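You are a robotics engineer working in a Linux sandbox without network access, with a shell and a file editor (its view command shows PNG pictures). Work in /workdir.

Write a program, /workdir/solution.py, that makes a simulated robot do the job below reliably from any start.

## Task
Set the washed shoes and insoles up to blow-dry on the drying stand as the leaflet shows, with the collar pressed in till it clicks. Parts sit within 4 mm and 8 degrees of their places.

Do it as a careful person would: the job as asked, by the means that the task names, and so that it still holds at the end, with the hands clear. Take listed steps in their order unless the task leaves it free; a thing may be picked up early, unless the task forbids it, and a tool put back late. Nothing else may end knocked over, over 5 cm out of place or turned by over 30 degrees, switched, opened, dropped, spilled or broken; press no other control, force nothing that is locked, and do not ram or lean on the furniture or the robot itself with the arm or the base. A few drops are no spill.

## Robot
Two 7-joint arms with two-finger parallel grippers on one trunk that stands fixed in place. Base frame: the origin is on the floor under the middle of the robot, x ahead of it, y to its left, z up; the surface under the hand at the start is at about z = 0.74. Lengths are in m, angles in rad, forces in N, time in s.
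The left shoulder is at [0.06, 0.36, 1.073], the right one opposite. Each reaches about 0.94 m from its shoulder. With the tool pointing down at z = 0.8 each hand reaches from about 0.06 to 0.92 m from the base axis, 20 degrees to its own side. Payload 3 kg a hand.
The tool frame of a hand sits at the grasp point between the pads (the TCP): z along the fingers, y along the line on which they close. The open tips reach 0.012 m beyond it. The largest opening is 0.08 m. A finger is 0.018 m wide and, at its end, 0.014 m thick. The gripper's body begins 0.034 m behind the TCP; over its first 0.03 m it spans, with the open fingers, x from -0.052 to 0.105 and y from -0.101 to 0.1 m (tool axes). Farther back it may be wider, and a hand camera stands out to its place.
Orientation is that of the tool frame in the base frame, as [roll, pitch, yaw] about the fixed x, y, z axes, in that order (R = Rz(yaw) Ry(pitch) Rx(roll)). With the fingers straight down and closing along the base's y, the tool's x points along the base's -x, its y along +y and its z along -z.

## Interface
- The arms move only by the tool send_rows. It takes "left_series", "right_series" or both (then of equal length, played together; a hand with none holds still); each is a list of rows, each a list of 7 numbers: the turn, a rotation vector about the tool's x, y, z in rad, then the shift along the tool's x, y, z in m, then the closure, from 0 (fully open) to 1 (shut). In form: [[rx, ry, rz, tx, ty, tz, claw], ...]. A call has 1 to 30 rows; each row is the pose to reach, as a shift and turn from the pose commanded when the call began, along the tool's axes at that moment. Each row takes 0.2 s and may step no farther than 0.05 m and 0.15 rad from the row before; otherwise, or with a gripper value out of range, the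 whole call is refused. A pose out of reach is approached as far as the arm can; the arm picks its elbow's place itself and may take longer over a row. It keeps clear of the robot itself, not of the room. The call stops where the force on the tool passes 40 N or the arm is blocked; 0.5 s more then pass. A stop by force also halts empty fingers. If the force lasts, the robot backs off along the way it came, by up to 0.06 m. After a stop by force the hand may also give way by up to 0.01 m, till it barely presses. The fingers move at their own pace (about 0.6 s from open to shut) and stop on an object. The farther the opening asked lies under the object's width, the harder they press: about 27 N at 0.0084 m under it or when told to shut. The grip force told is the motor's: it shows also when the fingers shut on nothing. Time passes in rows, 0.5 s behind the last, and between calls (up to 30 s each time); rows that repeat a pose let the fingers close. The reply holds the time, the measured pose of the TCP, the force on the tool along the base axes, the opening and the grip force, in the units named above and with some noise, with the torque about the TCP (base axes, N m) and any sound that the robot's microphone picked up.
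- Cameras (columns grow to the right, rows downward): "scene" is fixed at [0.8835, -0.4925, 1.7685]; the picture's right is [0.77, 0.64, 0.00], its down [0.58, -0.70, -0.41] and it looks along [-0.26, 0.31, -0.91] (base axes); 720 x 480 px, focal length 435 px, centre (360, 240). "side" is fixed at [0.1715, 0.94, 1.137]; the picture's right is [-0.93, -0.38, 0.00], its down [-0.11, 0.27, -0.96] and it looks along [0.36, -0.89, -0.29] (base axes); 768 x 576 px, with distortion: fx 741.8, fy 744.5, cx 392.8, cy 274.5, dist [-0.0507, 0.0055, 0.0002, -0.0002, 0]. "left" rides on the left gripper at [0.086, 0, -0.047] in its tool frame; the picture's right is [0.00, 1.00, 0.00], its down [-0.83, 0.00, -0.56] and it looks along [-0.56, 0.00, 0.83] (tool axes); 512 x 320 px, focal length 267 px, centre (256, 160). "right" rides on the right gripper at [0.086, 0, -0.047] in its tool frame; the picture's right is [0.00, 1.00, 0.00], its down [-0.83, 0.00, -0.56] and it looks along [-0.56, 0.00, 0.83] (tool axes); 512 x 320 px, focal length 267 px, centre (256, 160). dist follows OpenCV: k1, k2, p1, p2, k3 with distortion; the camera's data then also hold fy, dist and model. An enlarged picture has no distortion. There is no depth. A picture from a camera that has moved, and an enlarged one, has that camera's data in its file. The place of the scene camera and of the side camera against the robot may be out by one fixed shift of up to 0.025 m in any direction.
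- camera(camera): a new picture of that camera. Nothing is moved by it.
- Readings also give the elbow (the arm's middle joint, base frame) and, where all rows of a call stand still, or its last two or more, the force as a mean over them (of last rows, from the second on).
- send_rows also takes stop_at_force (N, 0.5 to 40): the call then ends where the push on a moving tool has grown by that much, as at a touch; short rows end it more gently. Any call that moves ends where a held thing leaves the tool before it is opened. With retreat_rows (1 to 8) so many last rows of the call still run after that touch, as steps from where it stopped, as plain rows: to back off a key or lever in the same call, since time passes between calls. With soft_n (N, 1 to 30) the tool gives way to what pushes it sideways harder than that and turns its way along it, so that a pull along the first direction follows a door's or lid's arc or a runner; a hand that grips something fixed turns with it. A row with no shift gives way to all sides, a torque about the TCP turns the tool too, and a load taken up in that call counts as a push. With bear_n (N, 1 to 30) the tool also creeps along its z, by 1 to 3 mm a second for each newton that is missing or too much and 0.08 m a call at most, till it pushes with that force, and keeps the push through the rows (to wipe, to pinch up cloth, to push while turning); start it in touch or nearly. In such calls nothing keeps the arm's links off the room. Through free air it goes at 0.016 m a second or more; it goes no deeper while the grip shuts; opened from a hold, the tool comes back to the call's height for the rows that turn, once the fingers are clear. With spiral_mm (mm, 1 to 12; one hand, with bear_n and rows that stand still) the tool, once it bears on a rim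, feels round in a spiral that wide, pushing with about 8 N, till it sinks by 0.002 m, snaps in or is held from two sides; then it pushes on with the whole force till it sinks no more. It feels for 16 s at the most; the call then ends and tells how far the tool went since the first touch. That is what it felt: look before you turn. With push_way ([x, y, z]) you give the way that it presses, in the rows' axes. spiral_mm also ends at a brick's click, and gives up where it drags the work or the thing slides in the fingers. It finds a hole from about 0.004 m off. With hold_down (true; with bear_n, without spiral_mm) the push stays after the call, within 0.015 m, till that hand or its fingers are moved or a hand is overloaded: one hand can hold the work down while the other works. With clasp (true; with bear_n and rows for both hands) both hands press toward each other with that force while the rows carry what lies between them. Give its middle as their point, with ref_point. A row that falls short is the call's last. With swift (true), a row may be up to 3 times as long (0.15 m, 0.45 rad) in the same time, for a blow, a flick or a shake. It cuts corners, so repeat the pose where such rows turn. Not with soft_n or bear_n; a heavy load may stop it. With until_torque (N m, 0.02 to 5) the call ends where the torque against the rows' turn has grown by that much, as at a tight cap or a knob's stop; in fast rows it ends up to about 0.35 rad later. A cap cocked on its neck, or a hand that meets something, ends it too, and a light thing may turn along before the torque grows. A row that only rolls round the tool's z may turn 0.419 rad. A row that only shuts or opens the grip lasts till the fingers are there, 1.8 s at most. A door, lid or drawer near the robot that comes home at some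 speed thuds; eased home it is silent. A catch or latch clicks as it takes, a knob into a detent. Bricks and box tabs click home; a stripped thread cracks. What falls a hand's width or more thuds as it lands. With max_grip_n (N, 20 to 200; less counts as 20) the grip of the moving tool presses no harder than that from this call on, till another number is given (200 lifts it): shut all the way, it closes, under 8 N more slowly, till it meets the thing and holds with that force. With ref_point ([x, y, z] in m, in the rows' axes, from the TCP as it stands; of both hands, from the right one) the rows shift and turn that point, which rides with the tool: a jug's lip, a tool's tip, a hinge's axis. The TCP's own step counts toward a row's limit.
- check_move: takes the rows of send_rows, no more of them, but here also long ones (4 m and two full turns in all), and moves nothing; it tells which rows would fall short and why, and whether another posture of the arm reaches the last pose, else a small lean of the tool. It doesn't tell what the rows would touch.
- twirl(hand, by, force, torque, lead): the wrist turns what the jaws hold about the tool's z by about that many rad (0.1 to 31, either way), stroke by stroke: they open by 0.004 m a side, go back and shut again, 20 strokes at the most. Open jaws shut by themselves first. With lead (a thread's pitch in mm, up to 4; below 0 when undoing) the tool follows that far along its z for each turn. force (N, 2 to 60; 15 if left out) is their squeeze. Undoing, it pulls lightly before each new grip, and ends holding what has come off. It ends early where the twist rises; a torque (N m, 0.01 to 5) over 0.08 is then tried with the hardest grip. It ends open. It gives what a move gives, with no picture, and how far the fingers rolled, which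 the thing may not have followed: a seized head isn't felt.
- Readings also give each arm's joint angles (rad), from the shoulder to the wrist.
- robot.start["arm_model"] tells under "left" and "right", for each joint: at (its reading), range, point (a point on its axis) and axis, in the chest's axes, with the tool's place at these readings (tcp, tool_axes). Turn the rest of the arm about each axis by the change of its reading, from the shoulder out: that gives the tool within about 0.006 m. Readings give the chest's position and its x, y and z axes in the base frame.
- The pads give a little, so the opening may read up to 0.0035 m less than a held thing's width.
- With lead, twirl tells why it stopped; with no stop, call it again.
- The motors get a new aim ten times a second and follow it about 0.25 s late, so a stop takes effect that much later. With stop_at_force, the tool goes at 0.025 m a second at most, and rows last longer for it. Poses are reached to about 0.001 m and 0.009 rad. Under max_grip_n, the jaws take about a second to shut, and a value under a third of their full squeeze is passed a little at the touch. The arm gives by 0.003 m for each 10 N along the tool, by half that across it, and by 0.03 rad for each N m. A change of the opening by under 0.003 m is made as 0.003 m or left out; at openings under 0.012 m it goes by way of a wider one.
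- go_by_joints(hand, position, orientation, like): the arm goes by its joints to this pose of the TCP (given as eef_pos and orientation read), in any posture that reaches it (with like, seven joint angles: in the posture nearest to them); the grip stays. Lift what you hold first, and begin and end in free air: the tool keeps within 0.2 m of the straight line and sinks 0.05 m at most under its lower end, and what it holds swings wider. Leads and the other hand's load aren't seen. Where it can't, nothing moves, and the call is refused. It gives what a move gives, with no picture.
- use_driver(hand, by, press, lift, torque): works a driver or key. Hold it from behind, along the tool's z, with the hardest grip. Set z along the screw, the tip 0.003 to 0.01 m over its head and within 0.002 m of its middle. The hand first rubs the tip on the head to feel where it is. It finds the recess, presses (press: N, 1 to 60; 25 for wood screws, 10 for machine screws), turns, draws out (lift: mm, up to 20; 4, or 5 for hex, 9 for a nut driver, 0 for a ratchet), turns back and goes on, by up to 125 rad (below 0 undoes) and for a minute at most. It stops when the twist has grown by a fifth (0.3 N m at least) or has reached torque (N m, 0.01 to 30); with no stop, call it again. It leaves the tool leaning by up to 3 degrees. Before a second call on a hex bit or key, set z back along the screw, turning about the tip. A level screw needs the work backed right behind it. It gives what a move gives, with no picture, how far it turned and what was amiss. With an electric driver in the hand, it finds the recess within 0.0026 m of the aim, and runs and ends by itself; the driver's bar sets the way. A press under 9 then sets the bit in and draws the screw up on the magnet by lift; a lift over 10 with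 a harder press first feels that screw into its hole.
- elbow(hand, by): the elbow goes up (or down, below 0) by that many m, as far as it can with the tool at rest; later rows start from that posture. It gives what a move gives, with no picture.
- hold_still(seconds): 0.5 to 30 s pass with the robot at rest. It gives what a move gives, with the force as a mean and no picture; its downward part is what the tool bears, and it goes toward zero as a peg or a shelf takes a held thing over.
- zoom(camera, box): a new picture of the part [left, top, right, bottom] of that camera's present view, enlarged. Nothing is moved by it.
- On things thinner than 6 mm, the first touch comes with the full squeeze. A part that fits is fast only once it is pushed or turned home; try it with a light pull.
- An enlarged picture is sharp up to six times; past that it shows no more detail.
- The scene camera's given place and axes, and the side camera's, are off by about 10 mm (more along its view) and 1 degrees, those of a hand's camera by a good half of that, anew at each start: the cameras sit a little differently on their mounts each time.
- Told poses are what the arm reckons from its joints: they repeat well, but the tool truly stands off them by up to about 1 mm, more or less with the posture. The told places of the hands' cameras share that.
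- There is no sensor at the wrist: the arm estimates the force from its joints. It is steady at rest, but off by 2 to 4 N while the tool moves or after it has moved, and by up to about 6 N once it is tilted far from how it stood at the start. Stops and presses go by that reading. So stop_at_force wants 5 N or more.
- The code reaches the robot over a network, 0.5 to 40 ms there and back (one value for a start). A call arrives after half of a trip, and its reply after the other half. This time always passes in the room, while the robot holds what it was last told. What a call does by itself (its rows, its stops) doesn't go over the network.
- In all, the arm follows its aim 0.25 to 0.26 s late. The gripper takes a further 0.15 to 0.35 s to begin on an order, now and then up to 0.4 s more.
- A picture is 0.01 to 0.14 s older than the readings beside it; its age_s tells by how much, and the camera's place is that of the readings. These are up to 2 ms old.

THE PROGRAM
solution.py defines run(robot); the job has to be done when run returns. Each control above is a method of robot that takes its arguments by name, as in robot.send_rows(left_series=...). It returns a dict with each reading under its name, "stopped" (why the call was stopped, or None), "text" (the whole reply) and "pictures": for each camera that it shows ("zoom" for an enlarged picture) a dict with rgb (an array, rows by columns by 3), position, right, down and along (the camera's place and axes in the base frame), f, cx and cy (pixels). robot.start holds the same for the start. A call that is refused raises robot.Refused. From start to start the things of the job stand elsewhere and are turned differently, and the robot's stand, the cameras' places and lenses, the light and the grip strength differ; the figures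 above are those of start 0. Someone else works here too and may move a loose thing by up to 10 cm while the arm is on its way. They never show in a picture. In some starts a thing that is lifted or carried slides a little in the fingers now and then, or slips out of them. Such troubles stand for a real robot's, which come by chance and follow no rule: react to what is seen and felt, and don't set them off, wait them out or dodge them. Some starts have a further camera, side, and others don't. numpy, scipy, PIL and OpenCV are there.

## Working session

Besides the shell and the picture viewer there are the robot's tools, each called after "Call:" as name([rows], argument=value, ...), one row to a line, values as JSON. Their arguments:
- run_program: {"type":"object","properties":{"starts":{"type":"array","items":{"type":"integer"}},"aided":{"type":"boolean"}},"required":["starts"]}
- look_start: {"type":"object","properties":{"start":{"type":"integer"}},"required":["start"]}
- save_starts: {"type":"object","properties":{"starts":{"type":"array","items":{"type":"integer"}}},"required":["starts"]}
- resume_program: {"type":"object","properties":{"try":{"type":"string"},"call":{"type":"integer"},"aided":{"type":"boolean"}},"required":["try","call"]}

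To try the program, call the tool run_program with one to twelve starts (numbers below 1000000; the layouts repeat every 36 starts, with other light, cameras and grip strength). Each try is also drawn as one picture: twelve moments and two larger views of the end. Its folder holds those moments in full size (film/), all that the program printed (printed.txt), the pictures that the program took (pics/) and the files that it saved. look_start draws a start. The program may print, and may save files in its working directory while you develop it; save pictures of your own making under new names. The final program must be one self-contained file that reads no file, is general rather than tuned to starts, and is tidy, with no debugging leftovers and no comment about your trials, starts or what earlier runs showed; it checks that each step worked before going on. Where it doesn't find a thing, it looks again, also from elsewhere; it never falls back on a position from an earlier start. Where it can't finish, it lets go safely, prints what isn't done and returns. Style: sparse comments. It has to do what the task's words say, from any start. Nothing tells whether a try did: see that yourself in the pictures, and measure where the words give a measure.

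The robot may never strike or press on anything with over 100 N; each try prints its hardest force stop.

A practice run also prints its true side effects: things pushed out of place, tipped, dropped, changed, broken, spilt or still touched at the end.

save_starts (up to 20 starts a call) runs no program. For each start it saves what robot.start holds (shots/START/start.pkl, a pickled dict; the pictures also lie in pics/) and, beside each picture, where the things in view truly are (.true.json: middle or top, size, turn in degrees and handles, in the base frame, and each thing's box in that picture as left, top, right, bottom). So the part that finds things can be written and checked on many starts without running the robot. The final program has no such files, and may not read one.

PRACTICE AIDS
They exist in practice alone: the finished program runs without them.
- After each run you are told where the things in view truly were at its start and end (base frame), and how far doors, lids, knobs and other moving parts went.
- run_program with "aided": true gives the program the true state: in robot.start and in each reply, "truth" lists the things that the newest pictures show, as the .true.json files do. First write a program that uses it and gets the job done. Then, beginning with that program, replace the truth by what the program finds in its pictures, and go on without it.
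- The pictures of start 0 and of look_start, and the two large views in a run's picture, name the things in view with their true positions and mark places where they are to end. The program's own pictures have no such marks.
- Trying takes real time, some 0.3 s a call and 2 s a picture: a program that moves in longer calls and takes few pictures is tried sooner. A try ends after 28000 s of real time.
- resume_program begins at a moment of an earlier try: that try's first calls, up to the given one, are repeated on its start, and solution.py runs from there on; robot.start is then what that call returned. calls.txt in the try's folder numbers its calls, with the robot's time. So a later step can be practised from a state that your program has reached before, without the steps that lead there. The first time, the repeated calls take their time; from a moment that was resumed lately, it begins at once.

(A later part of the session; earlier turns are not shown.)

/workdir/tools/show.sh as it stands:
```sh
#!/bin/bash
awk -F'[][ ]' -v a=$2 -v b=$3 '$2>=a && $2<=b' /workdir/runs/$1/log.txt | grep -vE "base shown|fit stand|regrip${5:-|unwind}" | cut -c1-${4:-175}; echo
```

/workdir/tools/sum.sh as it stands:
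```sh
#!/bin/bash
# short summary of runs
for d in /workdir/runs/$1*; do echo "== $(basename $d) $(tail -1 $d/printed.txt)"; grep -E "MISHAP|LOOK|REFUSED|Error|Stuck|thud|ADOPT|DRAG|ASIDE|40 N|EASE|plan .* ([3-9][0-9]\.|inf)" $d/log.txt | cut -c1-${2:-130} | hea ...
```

Call:
run_program(starts=[270,271,272,273,274,275,276,277,278,279,280,281])

```text
start 270: the program ran to its end; ended at 888 s after 648 calls; force stops 0; side effects: none; picture: runs/083_start270/film.png
truly, at the start (base frame, m): drying stand middle [0.596, -0.043, 0.761], turned -91.0 degrees; washed green shoe middle [0.461, 0.257, 0.774], turned -72.0 degrees; washed insole middle [0.716, 0.265, 0.782], turned -90.0 degrees; pipe joiner middle [0.73, -0.448, 0.771], turned 3.0 degrees; air spout middle [0.543, -0.396, 0.768], turned 174.0 degrees; washed green shoe middle [0.604, 0.24, 0.774], turned -85.0 degrees; washed insole middle [0.756, 0.265, 0.782], turned -90.0 degrees; pipe joiner middle [0.42, 0.036, 0.771], turned -117.0 degrees; air spout middle [0.681, -0.535, 0.768], turned 155.0 degrees; scent cartridge middle [0.342, -0.159, 0.751], turned 88.0 degrees; travel hair dryer middle [0.907, -0.337, 0.761], turned 47.0 degrees; dryer collar middle [0.416, -0.42, 0.76], turned 88.0 degrees; wooden dryer holder middle [0.755, -0.342, 0.758], turned -71.0 degrees
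truly, at the end (base frame, m): drying stand middle [0.595, -0.043, 0.761], turned -91.0 degrees; washed green shoe middle [0.642, 0.015, 0.786], turned -91.0 degrees; washed insole middle [0.493, 0.02, 0.784], turned -91.0 degrees; pipe joiner middle [0.638, -0.111, 0.789], turned 33.0 degrees; air spout middle [0.639, -0.072, 0.822], turned -92.0 degrees; washed green shoe middle [0.554, 0.018, 0.786], turned -92.0 degrees; washed insole middle [0.701, 0.014, 0.784], turned -91.0 degrees; pipe joiner middle [0.55, -0.109, 0.789], turned -125.0 degrees; air spout middle [0.549, -0.07, 0.822], turned -90.0 degrees; scent cartridge middle [0.593, -0.175, 0.769], turned 89.0 degrees; travel hair dryer middle [0.592, -0.219, 0.855], turned -91.0 degrees; dryer collar middle [0.592, -0.175, 0.794], turned 133.0 degrees
All parts are in place.
real 766 robot 888 calls 648 q3 0.83

start 271: the program ran to its end; ended at 998 s after 647 calls; force stops 0; side effects: air dryer on the floor; picture: runs/083_start271/film.png
truly, at the start (base frame, m): drying stand middle [0.647, -0.052, 0.761], turned -17.0 degrees; washed green shoe middle [0.517, 0.231, 0.774], turned 86.0 degrees; washed insole middle [0.898, 0.276, 0.782], turned -104.0 degrees; pipe joiner middle [0.836, -0.41, 0.771], turned -75.0 degrees; air spout middle [0.485, -0.288, 0.768], turned 146.0 degrees; washed green shoe middle [0.667, 0.304, 0.774], turned -51.0 degrees; washed insole middle [0.937, 0.266, 0.782], turned -104.0 degrees; pipe joiner middle [0.641, -0.545, 0.771], turned 81.0 degrees; air spout middle [0.529, -0.422, 0.768], turned 40.0 degrees; scent cartridge middle [0.621, -0.434, 0.751], turned -83.0 degrees; travel hair dryer middle [0.685, -0.313, 0.762], turned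 122.0 degrees; dryer collar middle [0.703, -0.445, 0.76], turned -104.0 degrees
truly, at the end (base frame, m): drying stand middle [0.647, -0.052, 0.761], turned -17.0 degrees; washed green shoe middle [0.578, -0.076, 0.786], turned -17.0 degrees; washed insole middle [0.621, 0.065, 0.784], turned -17.0 degrees; pipe joiner middle [0.698, -0.115, 0.789], turned -24.0 degrees; air spout middle [0.661, -0.103, 0.822], turned -18.0 degrees; washed green shoe middle [0.603, 0.007, 0.786], turned -18.0 degrees; washed insole middle [0.559, -0.133, 0.784], turned -17.0 degrees; pipe joiner middle [0.725, -0.03, 0.789], turned 98.0 degrees; air spout middle [0.687, -0.02, 0.822], turned -15.0 degrees; scent cartridge middle [0.773, -0.092, 0.769], turned 162.0 degrees; travel hair dryer middle [-0.053, -0.306, 0.022], turned 94.0 degrees; dryer collar middle [0.813, -0.182, 0.76], turned -133.0 degrees
Cannot go on: the dryer cannot be found
Not in place: insole, collar, dryer
real 909 robot 998 calls 647 q3 0.56

start 272: the program ran to its end; ended at 987 s after 719 calls; force stops 0; side effects: none; picture: runs/083_start272/film.png
truly, at the start (base frame, m): drying stand middle [0.66, 0.072, 0.761], turned -87.0 degrees; washed green shoe middle [0.426, 0.479, 0.774], turned 4.0 degrees; washed insole middle [0.786, 0.38, 0.782], turned -100.0 degrees; pipe joiner middle [0.447, 0.014, 0.771], turned -19.0 degrees; air spout middle [0.531, -0.283, 0.768], turned -101.0 degrees; washed green shoe middle [0.612, 0.411, 0.774], turned -85.0 degrees; washed insole middle [0.826, 0.373, 0.782], turned -100.0 degrees; pipe joiner middle [0.413, -0.102, 0.771], turned -149.0 degrees; air spout middle [0.593, -0.185, 0.768], turned -100.0 degrees; scent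 cartridge middle [0.48, -0.108, 0.751], turned -2.0 degrees; travel hair dryer middle [0.722, -0.22, 0.817], turned -91.0 degrees; dryer collar middle [0.637, -0.435, 0.76], turned -70.0 degrees; wooden dryer holder middle [0.723, -0.175, 0.758], turned -91.0 degrees; wooden insole holder middle [0.807, 0.377, 0.76], turned -100.0 degrees; leaflet middle [0.91, -0.037, 0.873], turned -89.0 degrees
truly, at the end (base frame, m): drying stand middle [0.66, 0.072, 0.761], turned -87.0 degrees; washed green shoe middle [0.701, 0.134, 0.786], turned -87.0 degrees; washed insole middle [0.553, 0.127, 0.784], turned -87.0 degrees; pipe joiner middle [0.707, 0.008, 0.789], turned -31.0 degrees; air spout middle [0.709, 0.047, 0.822], turned -92.0 degrees; washed green shoe middle [0.613, 0.13, 0.786], turned -87.0 degrees; washed insole middle [0.758, 0.137, 0.784], turned -87.0 degrees; pipe joiner middle [0.619, 0.003, 0.789], turned -143.0 degrees; air spout middle [0.619, 0.043, 0.822], turned -89.0 degrees; scent cartridge middle [0.667, -0.06, 0.769], turned 93.0 degrees; travel hair dryer middle [0.669, -0.104, 0.855], turned -87.0 degrees; dryer collar middle [0.667, -0.059, 0.794], turned 20.0 degrees
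All parts are in place.
real 862 robot 987 calls 719 q3 0.52

start 273: the program ran to its end; ended at 790 s after 623 calls; force stops 0; side effects: none; picture: runs/083_start273/film.png
truly, at the start (base frame, m): drying stand middle [0.618, 0.058, 0.761], turned -93.0 degrees; washed green shoe middle [0.371, 0.267, 0.774], turned -152.0 degrees; washed insole middle [0.724, 0.357, 0.782], turned -87.0 degrees; pipe joiner middle [0.413, -0.21, 0.771], turned 35.0 degrees; air spout middle [0.556, -0.29, 0.768], turned 4.0 degrees; washed green shoe middle [0.601, 0.368, 0.774], turned -58.0 degrees; washed insole middle [0.764, 0.358, 0.782], turned -87.0 degrees; pipe joiner middle [0.313, -0.193, 0.771], turned 46.0 degrees; air spout middle [0.517, -0.2, 0.768], turned -98.0 degrees; scent cartridge middle [0.39, 0.025, 0.751], turned 5.0 degrees; travel hair dryer middle [0.719, -0.39, 0.761], turned -67.0 degrees; dryer collar middle [0.48, -0.415, 0.76], turned -128.0 degrees; wooden insole holder middle [0.745, 0.358, 0.76], turned -87.0 degrees; wooden dryer holder middle [0.738, -0.19, 0.758], turned -90.0 degrees
truly, at the end (base frame, m): drying stand middle [0.618, 0.058, 0.761], turned -93.0 degrees; washed green shoe middle [0.576, 0.12, 0.786], turned -93.0 degrees; washed insole middle [0.517, 0.123, 0.784], turned -93.0 degrees; pipe joiner middle [0.658, -0.011, 0.789], turned 32.0 degrees; air spout middle [0.572, 0.032, 0.822], turned -91.0 degrees; washed green shoe middle [0.665, 0.116, 0.786], turned -93.0 degrees; washed insole middle [0.725, 0.114, 0.784], turned -93.0 degrees; pipe joiner middle [0.571, -0.007, 0.789], turned 91.0 degrees; air spout middle [0.661, 0.028, 0.822], turned -94.0 degrees; scent cartridge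 middle [0.611, -0.075, 0.769], turned 87.0 degrees; travel hair dryer middle [0.609, -0.118, 0.855], turned -93.0 degrees; dryer collar middle [0.611, -0.074, 0.794], turned -87.0 degrees
All parts are in place.
real 633 robot 790 calls 623 q3 0.70

start 274: the program ran to its end; ended at 1016 s after 735 calls; force stops 0; side effects: none; picture: runs/083_start274/film.png
truly, at the start (base frame, m): drying stand middle [0.627, 0.02, 0.761], turned -90.0 degrees; washed green shoe middle [0.417, 0.279, 0.774], turned -109.0 degrees; washed insole middle [0.739, 0.336, 0.782], turned -95.0 degrees; pipe joiner middle [0.478, -0.269, 0.772], turned -118.0 degrees; air spout middle [0.779, -0.092, 0.768], turned -82.0 degrees; washed green shoe middle [0.639, 0.34, 0.774], turned -105.0 degrees; washed insole middle [0.779, 0.332, 0.782], turned -95.0 degrees; pipe joiner middle [0.582, -0.386, 0.771], turned 61.0 degrees; air spout middle [0.411, -0.096, 0.768], turned -78.0 degrees; scent cartridge middle [0.428, -0.193, 0.751], turned 80.0 degrees; travel hair dryer middle [0.462, -0.33, 0.761], turned -23.0 degrees; dryer collar middle [0.835, -0.271, 0.76], turned 100.0 degrees; wooden dryer holder middle [0.738, -0.24, 0.758], turned -90.0 degrees; wooden insole holder middle [0.76, 0.334, 0.76], turned -95.0 degrees; leaflet middle [0.922, 0.011, 0.873], turned -90.0 degrees
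truly, at the end (base frame, m): drying stand middle [0.627, 0.02, 0.761], turned -90.0 degrees; washed green shoe middle [0.671, 0.082, 0.786], turned -90.0 degrees; washed insole middle [0.523, 0.078, 0.784], turned -90.0 degrees; pipe joiner middle [0.584, -0.047, 0.789], turned -56.0 degrees; air spout middle [0.584, -0.007, 0.822], turned -91.0 degrees; washed green shoe middle [0.585, 0.079, 0.786], turned -90.0 degrees; washed insole middle [0.731, 0.081, 0.784], turned -90.0 degrees; pipe joiner middle [0.672, -0.047, 0.789], turned 79.0 degrees; air spout middle [0.673, -0.007, 0.822], turned -91.0 degrees; scent cartridge middle [0.628, -0.112, 0.769], turned 90.0 degrees; travel hair dryer middle [0.629, -0.156, 0.855], turned -89.0 degrees; dryer collar middle [0.627, -0.112, 0.794], turned 74.0 degrees
All parts are in place.
real 869 robot 1016 calls 735 q3 1.03

start 275: the program ran to its end; ended at 1070 s after 858 calls; force stops 0; side effects: none; picture: runs/083_start275/film.png
truly, at the start (base frame, m): drying stand middle [0.62, 0.124, 0.761], turned -89.0 degrees; washed green shoe middle [0.326, 0.188, 0.774], turned -111.0 degrees; washed insole middle [0.708, 0.431, 0.782], turned -100.0 degrees; pipe joiner middle [0.787, 0.072, 0.771], turned 145.0 degrees; air spout middle [0.539, -0.355, 0.768], turned 179.0 degrees; washed green shoe middle [0.552, 0.443, 0.774], turned -77.0 degrees; washed insole middle [0.748, 0.424, 0.782], turned -100.0 degrees; pipe joiner middle [0.437, 0.106, 0.771], turned -168.0 degrees; air spout middle [0.485, -0.262, 0.768], turned -128.0 degrees; scent cartridge middle [0.523, -0.124, 0.751], turned -5.0 degrees; travel hair dryer middle [0.803, -0.261, 0.761], turned -100.0 degrees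; dryer collar middle [0.652, -0.271, 0.76], turned -70.0 degrees; wooden dryer holder middle [0.734, -0.13, 0.758], turned -85.0 degrees; wooden insole holder middle [0.73, 0.428, 0.76], turned -100.0 degrees
truly, at the end (base frame, m): drying stand middle [0.617, 0.124, 0.761], turned -88.0 degrees; washed green shoe middle [0.572, 0.182, 0.786], turned -88.0 degrees; washed insole middle [0.513, 0.179, 0.784], turned -88.0 degrees; pipe joiner middle [0.576, 0.056, 0.789], turned 36.0 degrees; air spout middle [0.575, 0.095, 0.822], turned -89.0 degrees; washed green shoe middle [0.659, 0.184, 0.786], turned -88.0 degrees; washed insole middle [0.719, 0.189, 0.784], turned -88.0 degrees; pipe joiner middle [0.663, 0.058, 0.789], turned -167.0 degrees; air spout middle [0.663, 0.098, 0.822], turned -90.0 degrees; scent cartridge middle [0.622, -0.009, 0.769], turned 92.0 degrees; travel hair dryer middle [0.623, -0.052, 0.855], turned -88.0 degrees; dryer collar middle [0.621, -0.008, 0.794], turned -48.0 degrees
All parts are in place.
real 911 robot 1070 calls 858 q3 0.82

start 276: the program ran to its end; ended at 789 s after 554 calls; force stops 0; side effects: none; picture: runs/083_start276/film.png
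truly, at the start (base frame, m): drying stand middle [0.756, -0.04, 0.761], turned -85.0 degrees; washed green shoe middle [0.463, 0.337, 0.774], turned 47.0 degrees; washed insole middle [0.819, 0.299, 0.782], turned -94.0 degrees; pipe joiner middle [0.548, 0.062, 0.771], turned 63.0 degrees; air spout middle [0.502, -0.177, 0.768], turned 155.0 degrees; washed green shoe middle [0.654, 0.267, 0.774], turned -103.0 degrees; washed insole middle [0.859, 0.296, 0.782], turned -94.0 degrees; pipe joiner middle [0.846, -0.474, 0.771], turned -97.0 degrees; air spout middle [0.85, -0.394, 0.768], turned -165.0 degrees; scent cartridge middle [0.709, -0.332, 0.751], turned -50.0 degrees; travel hair dryer middle [0.668, -0.527, 0.761], turned -30.0 degrees; dryer collar middle [0.587, -0.348, 0.76], turned -135.0 degrees; wooden insole holder middle [0.84, 0.297, 0.76], turned -94.0 degrees; wooden dryer holder middle [0.838, -0.29, 0.758], turned -90.0 degrees
truly, at the end (base frame, m): drying stand middle [0.756, -0.04, 0.761], turned -85.0 degrees; washed green shoe middle [0.708, 0.016, 0.786], turned -85.0 degrees; washed insole middle [0.852, 0.027, 0.784], turned -85.0 degrees; pipe joiner middle [0.806, -0.103, 0.789], turned 44.0 degrees; air spout middle [0.714, -0.072, 0.822], turned -84.0 degrees; washed green shoe middle [0.796, 0.024, 0.786], turned -85.0 degrees; washed insole middle [0.647, 0.011, 0.784], turned -85.0 degrees; pipe joiner middle [0.718, -0.111, 0.789], turned -38.0 degrees; air spout middle [0.806, -0.064, 0.822], turned -89.0 degrees; scent cartridge middle [0.767, -0.171, 0.769], turned -85.0 degrees; travel hair dryer middle [0.772, -0.215, 0.855], turned -85.0 degrees; dryer collar middle [0.767, -0.171, 0.794], turned -95.0 degrees
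All parts are in place.
real 730 robot 789 calls 554 q3 0.99

start 277: the program ran to its end; ended at 906 s after 651 calls; force stops 0; side effects: none; picture: runs/083_start277/film.png
truly, at the start (base frame, m): drying stand middle [0.73, -0.003, 0.761], turned -90.0 degrees; washed green shoe middle [0.476, 0.282, 0.774], turned 80.0 degrees; washed insole middle [0.825, 0.29, 0.782], turned -94.0 degrees; pipe joiner middle [0.672, -0.276, 0.771], turned -68.0 degrees; air spout middle [0.515, 0.014, 0.768], turned -72.0 degrees; washed green shoe middle [0.693, 0.325, 0.774], turned 87.0 degrees; washed insole middle [0.865, 0.287, 0.782], turned -94.0 degrees; pipe joiner middle [0.574, -0.102, 0.771], turned 74.0 degrees; air spout middle [0.58, -0.218, 0.768], turned 177.0 degrees; scent cartridge middle [0.557, -0.437, 0.751], turned -175.0 degrees; travel hair dryer middle [0.887, -0.356, 0.761], turned 57.0 degrees; dryer collar middle [0.732, -0.405, 0.76], turned -15.0 degrees; wooden dryer holder middle [0.862, -0.28, 0.758], turned -100.0 degrees; wooden insole holder middle [0.847, 0.289, 0.76], turned -94.0 degrees
truly, at the end (base frame, m): drying stand middle [0.73, -0.003, 0.761], turned -90.0 degrees; washed green shoe middle [0.687, 0.055, 0.786], turned -89.0 degrees; washed insole middle [0.83, 0.057, 0.784], turned -90.0 degrees; pipe joiner middle [0.775, -0.07, 0.789], turned -64.0 degrees; air spout middle [0.687, -0.031, 0.822], turned -91.0 degrees; washed green shoe middle [0.774, 0.056, 0.786], turned -90.0 degrees; washed insole middle [0.626, 0.057, 0.784], turned -90.0 degrees; pipe joiner middle [0.687, -0.07, 0.789], turned 79.0 degrees; air spout middle [0.775, -0.031, 0.823], turned -90.0 degrees;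 scent cartridge middle [0.731, -0.136, 0.769], turned -90.0 degrees; travel hair dryer middle [0.731, -0.179, 0.855], turned -90.0 degrees; dryer collar middle [0.731, -0.135, 0.794], turned 13.0 degrees
All parts are in place.
real 860 robot 906 calls 651 q3 1.36

start 278: the program ran to its end; ended at 897 s after 678 calls; force stops 0; side effects: none; picture: runs/083_start278/film.png
truly, at the start (base frame, m): drying stand middle [0.521, 0.123, 0.761], turned 168.0 degrees; washed green shoe middle [0.461, 0.416, 0.774], turned 171.0 degrees; washed insole middle [0.732, 0.39, 0.782], turned -88.0 degrees; pipe joiner middle [0.506, -0.175, 0.771], turned -105.0 degrees; air spout middle [0.634, -0.112, 0.768], turned -90.0 degrees; washed green shoe middle [0.632, 0.452, 0.774], turned -96.0 degrees; washed insole middle [0.772, 0.391, 0.782], turned -88.0 degrees; pipe joiner middle [0.574, -0.206, 0.771], turned 71.0 degrees; air spout middle [0.744, 0.007, 0.768], turned 87.0 degrees; scent cartridge middle [0.556, -0.094, 0.751], turned -178.0 degrees; travel hair dryer middle [0.898, -0.141, 0.761], turned 47.0 degrees; dryer collar middle [0.704, -0.293, 0.76], turned 29.0 degrees; wooden dryer holder middle [0.723, -0.13, 0.758], turned -90.0 degrees; wooden insole holder middle [0.754, 0.39, 0.76], turned -88.0 degrees; leaflet middle [0.915, 0.147, 0.873], turned -89.0 degrees
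truly, at the end (base frame, m): drying stand middle [0.521, 0.123, 0.761], turned 168.0 degrees; washed green shoe middle [0.572, 0.068, 0.786], turned 168.0 degrees; washed insole middle [0.56, 0.009, 0.784], turned 168.0 degrees; pipe joiner middle [0.446, 0.094, 0.789], turned -74.0 degrees; air spout middle [0.485, 0.087, 0.822], turned 169.0 degrees; washed green shoe middle [0.588, 0.154, 0.786], turned 168.0 degrees; washed insole middle [0.602, 0.212, 0.784], turned 168.0 degrees; pipe joiner middle [0.465, 0.18, 0.789], turned 89.0 degrees; air spout middle [0.503, 0.172, 0.822], turned 168.0 degrees; scent cartridge middle [0.392, 0.151, 0.769], turned 168.0 degrees; travel hair dryer middle [0.349, 0.159, 0.855], turned 169.0 degrees; dryer collar middle [0.392, 0.151, 0.794], turned 60.0 degrees
All parts are in place.
real 835 robot 897 calls 678 q3 0.55

start 279: the program ran to its end; ended at 947 s after 748 calls; force stops 0; side effects: none; picture: runs/083_start279/film.png
truly, at the start (base frame, m): drying stand middle [0.673, 0.11, 0.761], turned -90.0 degrees; washed green shoe middle [0.407, 0.336, 0.774], turned 41.0 degrees; washed insole middle [0.766, 0.415, 0.782], turned -90.0 degrees; pipe joiner middle [0.889, -0.098, 0.771], turned 47.0 degrees; air spout middle [0.451, 0.029, 0.768], turned 29.0 degrees; washed green shoe middle [0.616, 0.426, 0.774], turned -99.0 degrees; washed insole middle [0.806, 0.415, 0.782], turned -90.0 degrees; pipe joiner middle [0.459, 0.125, 0.771], turned 4.0 degrees; air spout middle [0.644, -0.138, 0.768], turned 74.0 degrees; scent cartridge middle [0.627, -0.361, 0.751], turned -120.0 degrees; travel hair dryer middle [0.796, -0.366, 0.762], turned -58.0 degrees; dryer collar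 middle [0.489, -0.227, 0.76], turned -31.0 degrees; wooden dryer holder middle [0.788, -0.14, 0.758], turned -90.0 degrees
truly, at the end (base frame, m): drying stand middle [0.673, 0.11, 0.761], turned -90.0 degrees; washed green shoe middle [0.629, 0.17, 0.786], turned -90.0 degrees; washed insole middle [0.569, 0.174, 0.784], turned -90.0 degrees; pipe joiner middle [0.63, 0.043, 0.789], turned -56.0 degrees; air spout middle [0.718, 0.083, 0.822], turned -90.0 degrees; washed green shoe middle [0.718, 0.17, 0.786], turned -90.0 degrees; washed insole middle [0.777, 0.171, 0.784], turned -90.0 degrees; pipe joiner middle [0.718, 0.043, 0.789], turned -11.0 degrees; air spout middle [0.629, 0.083, 0.822], turned -90.0 degrees; scent cartridge middle [0.673, -0.022, 0.769], turned -90.0 degrees; travel hair dryer middle [0.673, -0.066, 0.855], turned -91.0 degrees; dryer collar middle [0.673, -0.022, 0.794], turned -21.0 degrees
All parts are in place.
real 772 robot 947 calls 748 q3 0.75

start 280: the program ran to its end; ended at 752 s after 615 calls; force stops 0; side effects: none; picture: runs/083_start280/film.png
truly, at the start (base frame, m): drying stand middle [0.701, 0.172, 0.761], turned 179.0 degrees; washed green shoe middle [0.549, 0.407, 0.774], turned 6.0 degrees; washed insole middle [0.823, 0.413, 0.782], turned -92.0 degrees; pipe joiner middle [0.549, -0.154, 0.771], turned -29.0 degrees; air spout middle [0.702, -0.045, 0.768], turned -112.0 degrees; washed green shoe middle [0.74, 0.451, 0.774], turned -92.0 degrees; washed insole middle [0.863, 0.411, 0.782], turned -92.0 degrees; pipe joiner middle [0.798, -0.038, 0.771], turned 132.0 degrees; air spout middle [0.458, -0.027, 0.768], turned -88.0 degrees; scent cartridge middle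 [0.629, -0.195, 0.751], turned -48.0 degrees; travel hair dryer middle [0.848, -0.182, 0.817], turned -78.0 degrees; dryer collar middle [0.678, -0.319, 0.76], turned -166.0 degrees; wooden dryer holder middle [0.839, -0.138, 0.758], turned -78.0 degrees
truly, at the end (base frame, m): drying stand middle [0.701, 0.172, 0.761], turned 179.0 degrees; washed green shoe middle [0.762, 0.214, 0.786], turned 179.0 degrees; washed insole middle [0.763, 0.275, 0.784], turned 179.0 degrees; pipe joiner middle [0.634, 0.217, 0.789], turned -6.0 degrees; air spout middle [0.672, 0.129, 0.822], turned 179.0 degrees; washed green shoe middle [0.761, 0.126, 0.786], turned 179.0 degrees; washed insole middle [0.76, 0.067, 0.784], turned 179.0 degrees; pipe joiner middle [0.633, 0.129, 0.789], turned 89.0 degrees; air spout middle [0.674, 0.215, 0.822], turned 177.0 degrees; scent cartridge middle [0.57, 0.175, 0.769], turned -1.0 degrees; travel hair dryer middle [0.525, 0.174, 0.855], turned -180.0 degrees; dryer collar middle [0.569, 0.174, 0.794], turned -131.0 degrees
All parts are in place.
real 577 robot 752 calls 615 q3 0.46

start 281: the program ran to its end; ended at 1064 s after 704 calls; force stops 0; side effects: none; picture: runs/083_start281/film.png
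truly, at the start (base frame, m): drying stand middle [0.571, 0.066, 0.761], turned 177.0 degrees; washed green shoe middle [0.505, 0.423, 0.774], turned 141.0 degrees; washed insole middle [0.764, 0.306, 0.782], turned -90.0 degrees; pipe joiner middle [0.539, -0.334, 0.771], turned 58.0 degrees; air spout middle [0.764, -0.153, 0.768], turned -171.0 degrees; washed green shoe middle [0.664, 0.362, 0.774], turned -80.0 degrees; washed insole middle [0.804, 0.306, 0.782], turned -90.0 degrees; pipe joiner middle [0.627, -0.123, 0.771], turned 74.0 degrees; air spout middle [0.454, -0.149, 0.768], turned 8.0 degrees; scent cartridge middle [0.601, -0.189, 0.751], turned 155.0 degrees; travel hair dryer middle [0.823, -0.343, 0.761], turned 57.0 degrees; dryer collar middle [0.667, -0.369, 0.76], turned -106.0 degrees; wooden insole holder middle [0.786, 0.306, 0.76], turned -90.0 degrees; wooden dryer holder middle [0.788, -0.24, 0.758], turned -90.0 degrees; leaflet middle [0.938, 0.084, 0.873], turned -89.0 degrees
truly, at the end (base frame, m): drying stand middle [0.571, 0.066, 0.761], turned 177.0 degrees; washed green shoe middle [0.627, 0.019, 0.786], turned 176.0 degrees; washed insole middle [0.627, -0.041, 0.784], turned 177.0 degrees; pipe joiner middle [0.501, 0.026, 0.789], turned 153.0 degrees; air spout middle [0.54, 0.023, 0.822], turned 176.0 degrees; washed green shoe middle [0.632, 0.107, 0.786], turned 176.0 degrees; washed insole middle [0.636, 0.166, 0.784], turned 177.0 degrees; pipe joiner middle [0.506, 0.113, 0.789], turned 107.0 degrees; air spout middle [0.545, 0.111, 0.822], turned 176.0 degrees; scent cartridge middle [0.44, 0.074, 0.769], turned -3.0 degrees; travel hair dryer middle [0.395, 0.076, 0.855], turned 177.0 degrees; dryer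 collar middle [0.439, 0.073, 0.794], turned -62.0 degrees
All parts are in place.
real 874 robot 1064 calls 704 q3 0.79
```

```bash
cd /workdir && tools/sum.sh 083 150 10; grep " END spout" runs/083_start27[26]/log.txt; n=$(grep -m1 "plan dryer" runs/083_start271/log.txt | sed 's/\[\([0-9]*\).*/\1/'); tools/show.sh 083_start271 $n $((n+130)) 220 | grep -v " fit \(shoe\|ins\|joi\|spo\|car\)" | head -70
```

```text
== 083_start270 real 766 robot 888 calls 648 q3 0.83
[426 558s] plan dryer 46.9 3 Stop
== 083_start271 real 909 robot 998 calls 647 q3 0.56
[148 215s] plan insole 36.3 1 Stop
[163 239s] EASE 11.78723996234691 [-26.38   6.83  -0.  ]
[191 274s] plan insole 47.3 1 Stop
[442 582s] plan dryer 32.2 2 Stop
[488 664s] MISHAP the stand is not where it was
[492 672s]   rows {} F [-2.   1.4 -0.2] gap 0.0633 STOP  ['heard: thud']
[493 674s]   rows {} F [-3.8 -0.9  0.3] gap 0.0798 STOP  ['heard: thud, thud, thud']
[547 750s] plan collar inf 0 []
[555 776s] MISHAP the dryer is not where it was
== 083_start272 real 862 robot 987 calls 719 q3 0.52
[409 536s] ADOPT
[426 552s] ADOPT
[440 595s] MISHAP the spout does not go down into its place
[453 615s] plan spout inf 0 []
[467 640s] ADOPT
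[562 775s] MISHAP the collar is not where it was
== 083_start273 real 633 robot 790 calls 623 q3 0.70
== 083_start274 real 869 robot 1016 calls 735 q3 1.03
[92 151s] ADOPT
[165 238s] MISHAP the insole slipped out of the fingers
[303 430s] ADOPT
[437 593s] ADOPT
[451 611s] ADOPT
[460 622s] MISHAP the left arm did not get there: out of reach
== 083_start275 real 911 robot 1070 calls 858 q3 0.82
[161 205s] ADOPT
[653 804s] plan insole 51.6 1 Stop
== 083_start276 real 730 robot 789 calls 554 q3 0.99
[140 210s] plan insole 36.9 1 Stop
[530 735s] plan spout inf 0 []
== 083_start277 real 860 robot 906 calls 651 q3 1.36
== 083_start278 real 835 robot 897 calls 678 q3 0.55
[455 556s] plan cartridge 39.5 2 Stop
[588 730s] plan dryer 47.5 1 Handover
== 083_start279 real 772 robot 947 calls 748 q3 0.75
== 083_start280 real 577 robot 752 calls 615 q3 0.46
== 083_start281 real 874 robot 1064 calls 704 q3 0.79
[81 132s] ADOPT
[285 411s] MISHAP the joiner slipped out of the fingers
[330 480s] MISHAP the joiner slipped out of the fingers
[358 532s] plan joiner 34.6 2 Stop
[485 701s] ADOPT
[511 740s] MISHAP the cartridge is not where it was
[626 908s] plan dryer 42.1 1 Handover
runs/083_start272/log.txt:[719 987s] END spout [1.1 1.9]
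runs/083_start272/log.txt:[719 987s] END spout [3.5 4.9]
runs/083_start276/log.txt:[554 789s] END spout [1.  1.6]
runs/083_start276/log.txt:[554 789s] END spout [3.3 5.1]
[442 582s]  fit collar 1 q 0.95 [773.1 -92.2  34.    0.    0.   72.5] moved 0.3 0.0
[442 582s] placed [-0.3  0.1  0.   0.   0.  90. ] [0.3 0. ] 
[442 582s] plan dryer 32.2 2 Stop
[442 582s] TAKE right dryer grasp [  0.   0.  65. 100.  90.   0.] opening 69.5 tool [ 711.3 -346.6   26.3    3.7    5.3   31.3]
[445 588s]  fit dryer 1 q 0.79 [ 766.2 -312.8   20.3  -84.7    6.3  121.9] moved 0.5 0.1
[447 589s]  fit dryer 1 q 0.82 [ 766.3 -312.7   20.3  -84.7    6.3  121.8] moved 0.1 0.1
[453 598s]   open right 0 -> gap 51.3 F [0.3 1.2 1.6] q [-0.04  0.81  0.07  1.67 -0.06  0.78 -0.49]
[453 598s] PUT [773.3 -92.4  62.   -0.    0.   12.5] tool [773.3 -91.8 127.   87.5  90.    0. ] F [0.3 1.2 1.6]
[464 617s] across dryer 0.86 [ 0.  -0.   0.3 -0.  -0.4  0. ] 
[467 622s] across dryer 0.88 [ 0.5  0.   0.3 -0.  -0.4  0. ] 
[472 634s]   rows {'stop_at_force': 6} F [-2.  -0.9 -1.7] gap 0.0513 STOP stopped in row 9 (right hand): FORCE []
[472 634s] touch: left 12.4
[473 634s] across dryer 0.89 [ 0.1 -0.   0.3 -0.  -0.2 -0. ] 
[474 641s]   rows {'bear_n': 9, 'soft_n': 5} F [-4.3 -2.6  6. ] gap 0.0513 STOP  []
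[474 641s] bear: left 12.4 off [-0.  -0.  -0.2 -0.3  0.1 -0.2]
[477 641s] across dryer 0.89 [ 0.1 -0.   0.3 -0.  -0.3 -0. ] 
[479 648s]   rows {'stop_at_force': 6} F [-2.  -1.  -1.3] gap 0.0513 STOP stopped in row 5 (right hand): FORCE []
[479 648s] touch: left 12.6
[480 648s] across dryer 0.9 [ 0.3 -0.   0.7 -0.  -0.2  0. ] 
[481 651s]   rows {'bear_n': 9, 'soft_n': 5} F [-5.  -1.6  7.6] gap 0.0513 STOP  []
[481 651s] bear: left 12.5 off [-0.   0.6 -0.4  0.1  0.1 -0.1]
[482 656s]   SPIRAL ['the right tool went since the first touch: [-0.0026, -0.0004, -0.0278]', 'stopped in row 8 (right hand): it sank and bears again, or is held from two sides; the commanded pose is now the measured on
[482 656s]   rows {'bear_n': 9, 'spiral_mm': 3} F [-3.2  0.6 -1.8] gap 0.0513 STOP stopped in row 8 (right hand): it sank and bears again, or is held from two sides; the commanded pose is now the measured one []
[482 656s] spiral: left -15.1 off [ 0.  -2.1 -0.3  0.9  0.6  0.3]
[483 658s] touch: left -1.3
[483 658s] put: left -1.3
[484 659s]   open right 47.8 -> gap 51.6 F [-2.4  0.5 -8.6] q [0.05 1.16 0.07 1.16 1.54 1.51 0.83]
[485 660s]   open right 53.8 -> gap 54.3 F [-1.9  0.8 -7.2] q [0.05 1.16 0.07 1.16 1.54 1.51 0.83]
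[486 662s]   open right 63.3 -> gap 63.0 F [-1.9  0.4 -6.8] q [0.05 1.16 0.07 1.16 1.54 1.51 0.83]
[487 664s]   rows {} F [-2.   1.9 -4.3] gap 0.0633 STOP  ['heard: pop']
[488 664s] MISHAP the stand is not where it was
[492 672s]   rows {} F [-2.   1.4 -0.2] gap 0.0633 STOP  ['heard: thud']
[493 674s]   rows {} F [-3.8 -0.9  0.3] gap 0.0798 STOP  ['heard: thud, thud, thud']
[502 686s]  fit dryer holder 2 q 0.99 [ 840.6 -291.4    0.    -0.     0.    90.2] moved 2.9 0.2
[502 686s] find stand 1.04 [650.9 -53.4  -0.   -0.   -0.  -17.5]
[513 706s] find stand 1.25 [648.3 -52.5  -0.   -0.   -0.  -17.4]
[523 722s]  fit collar 2 q 0.51 [782.  -95.6  34.   -0.    0.   72.5] moved 3.8 0.0
[523 722s]  fit collar 2 q 0.59 [776.6 -98.5  34.   -0.    0.   72.5] moved 4.5 0.0
[523 722s] plan spout 12.3 1 Stop
[523 722s] TAKE left spout grasp [17.  0. 47.  0.  0.  0.] opening 40 tool [ 677.1 -107.3  102.7    0.2   -4.8  -19.6]
[533 737s]   open left 0 -> gap 20.4 F [-3.6 -1.6 -0.6] q [ 0.72  0.95 -0.1   1.22  0.06  0.9   0.3 ]
[534 737s]  grip spout q 1.00 delta [-0.3  0.2 -1.   0.6 -0.3 -0. ]
[534 737s] PUT [ 664.2 -103.7   56.    -0.    -0.   -17.5] tool [ 680.1 -109.   102.4    0.6    0.3  -17.5] F [-3.6 -1.6 -0.6]
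[542 743s]   rows {'stop_at_force': 7} F [-2.8 -0.5  2.7] gap 0.0204 STOP stopped in row 2 (left hand): FORCE []
[542 743s] touch: left 2.0
[543 745s]   rows {'bear_n': 10} F [-3.8  1.6 10.1] gap 0.0204 STOP  []
[543 745s] put: left 1.5
[544 748s]   open left 32.4 -> gap 32.4 F [-3.7 -1.   0.3] q [ 0.7   1.03 -0.09  1.05  0.07  1.06  0.32]
[547 750s] placed [-0.2 -0.3  0.  -0.  -0.  -0.5] [0.3 0.5] 
[547 750s] plan collar inf 0 []
[547 750s] plan dryer 12.6 1 Stop
[551 770s] TAKE right dryer grasp [  0.   0. 112.   0.   0.  20.] opening 76.4 tool [779.6 -91.3 158.6   0.6   1.7  32.9]
[555 776s]  fit dryer 1 q 0.25 [776.1 -92.7  46.6  -0.    1.8  14. ] moved 0.6 1.1
[555 776s] MISHAP the dryer is not where it was
[563 786s]  fit collar 3 q 0.25 [778.  -98.2  34.   -0.    0.   72.4] moved 1.5 0.0
[563 786s] find collar 1.76 [ 812.9 -181.8    0.    -0.     0.   -75.9]
[563 786s] find dryer 0.36 [697.7 -96.7  12.1  -0.8   4.8 -51.7]
[563 786s] find dryer 0.34 [699.  -92.2   9.8   2.2   3.3 -52. ]
[563 786s] find dryer 0.36 [698.9 -96.4   8.9  -0.2   2.8 -52.1]
[563 786s] find dryer 0.34 [705.  -92.9   8.8  -1.5   2.7 -59.3]
```

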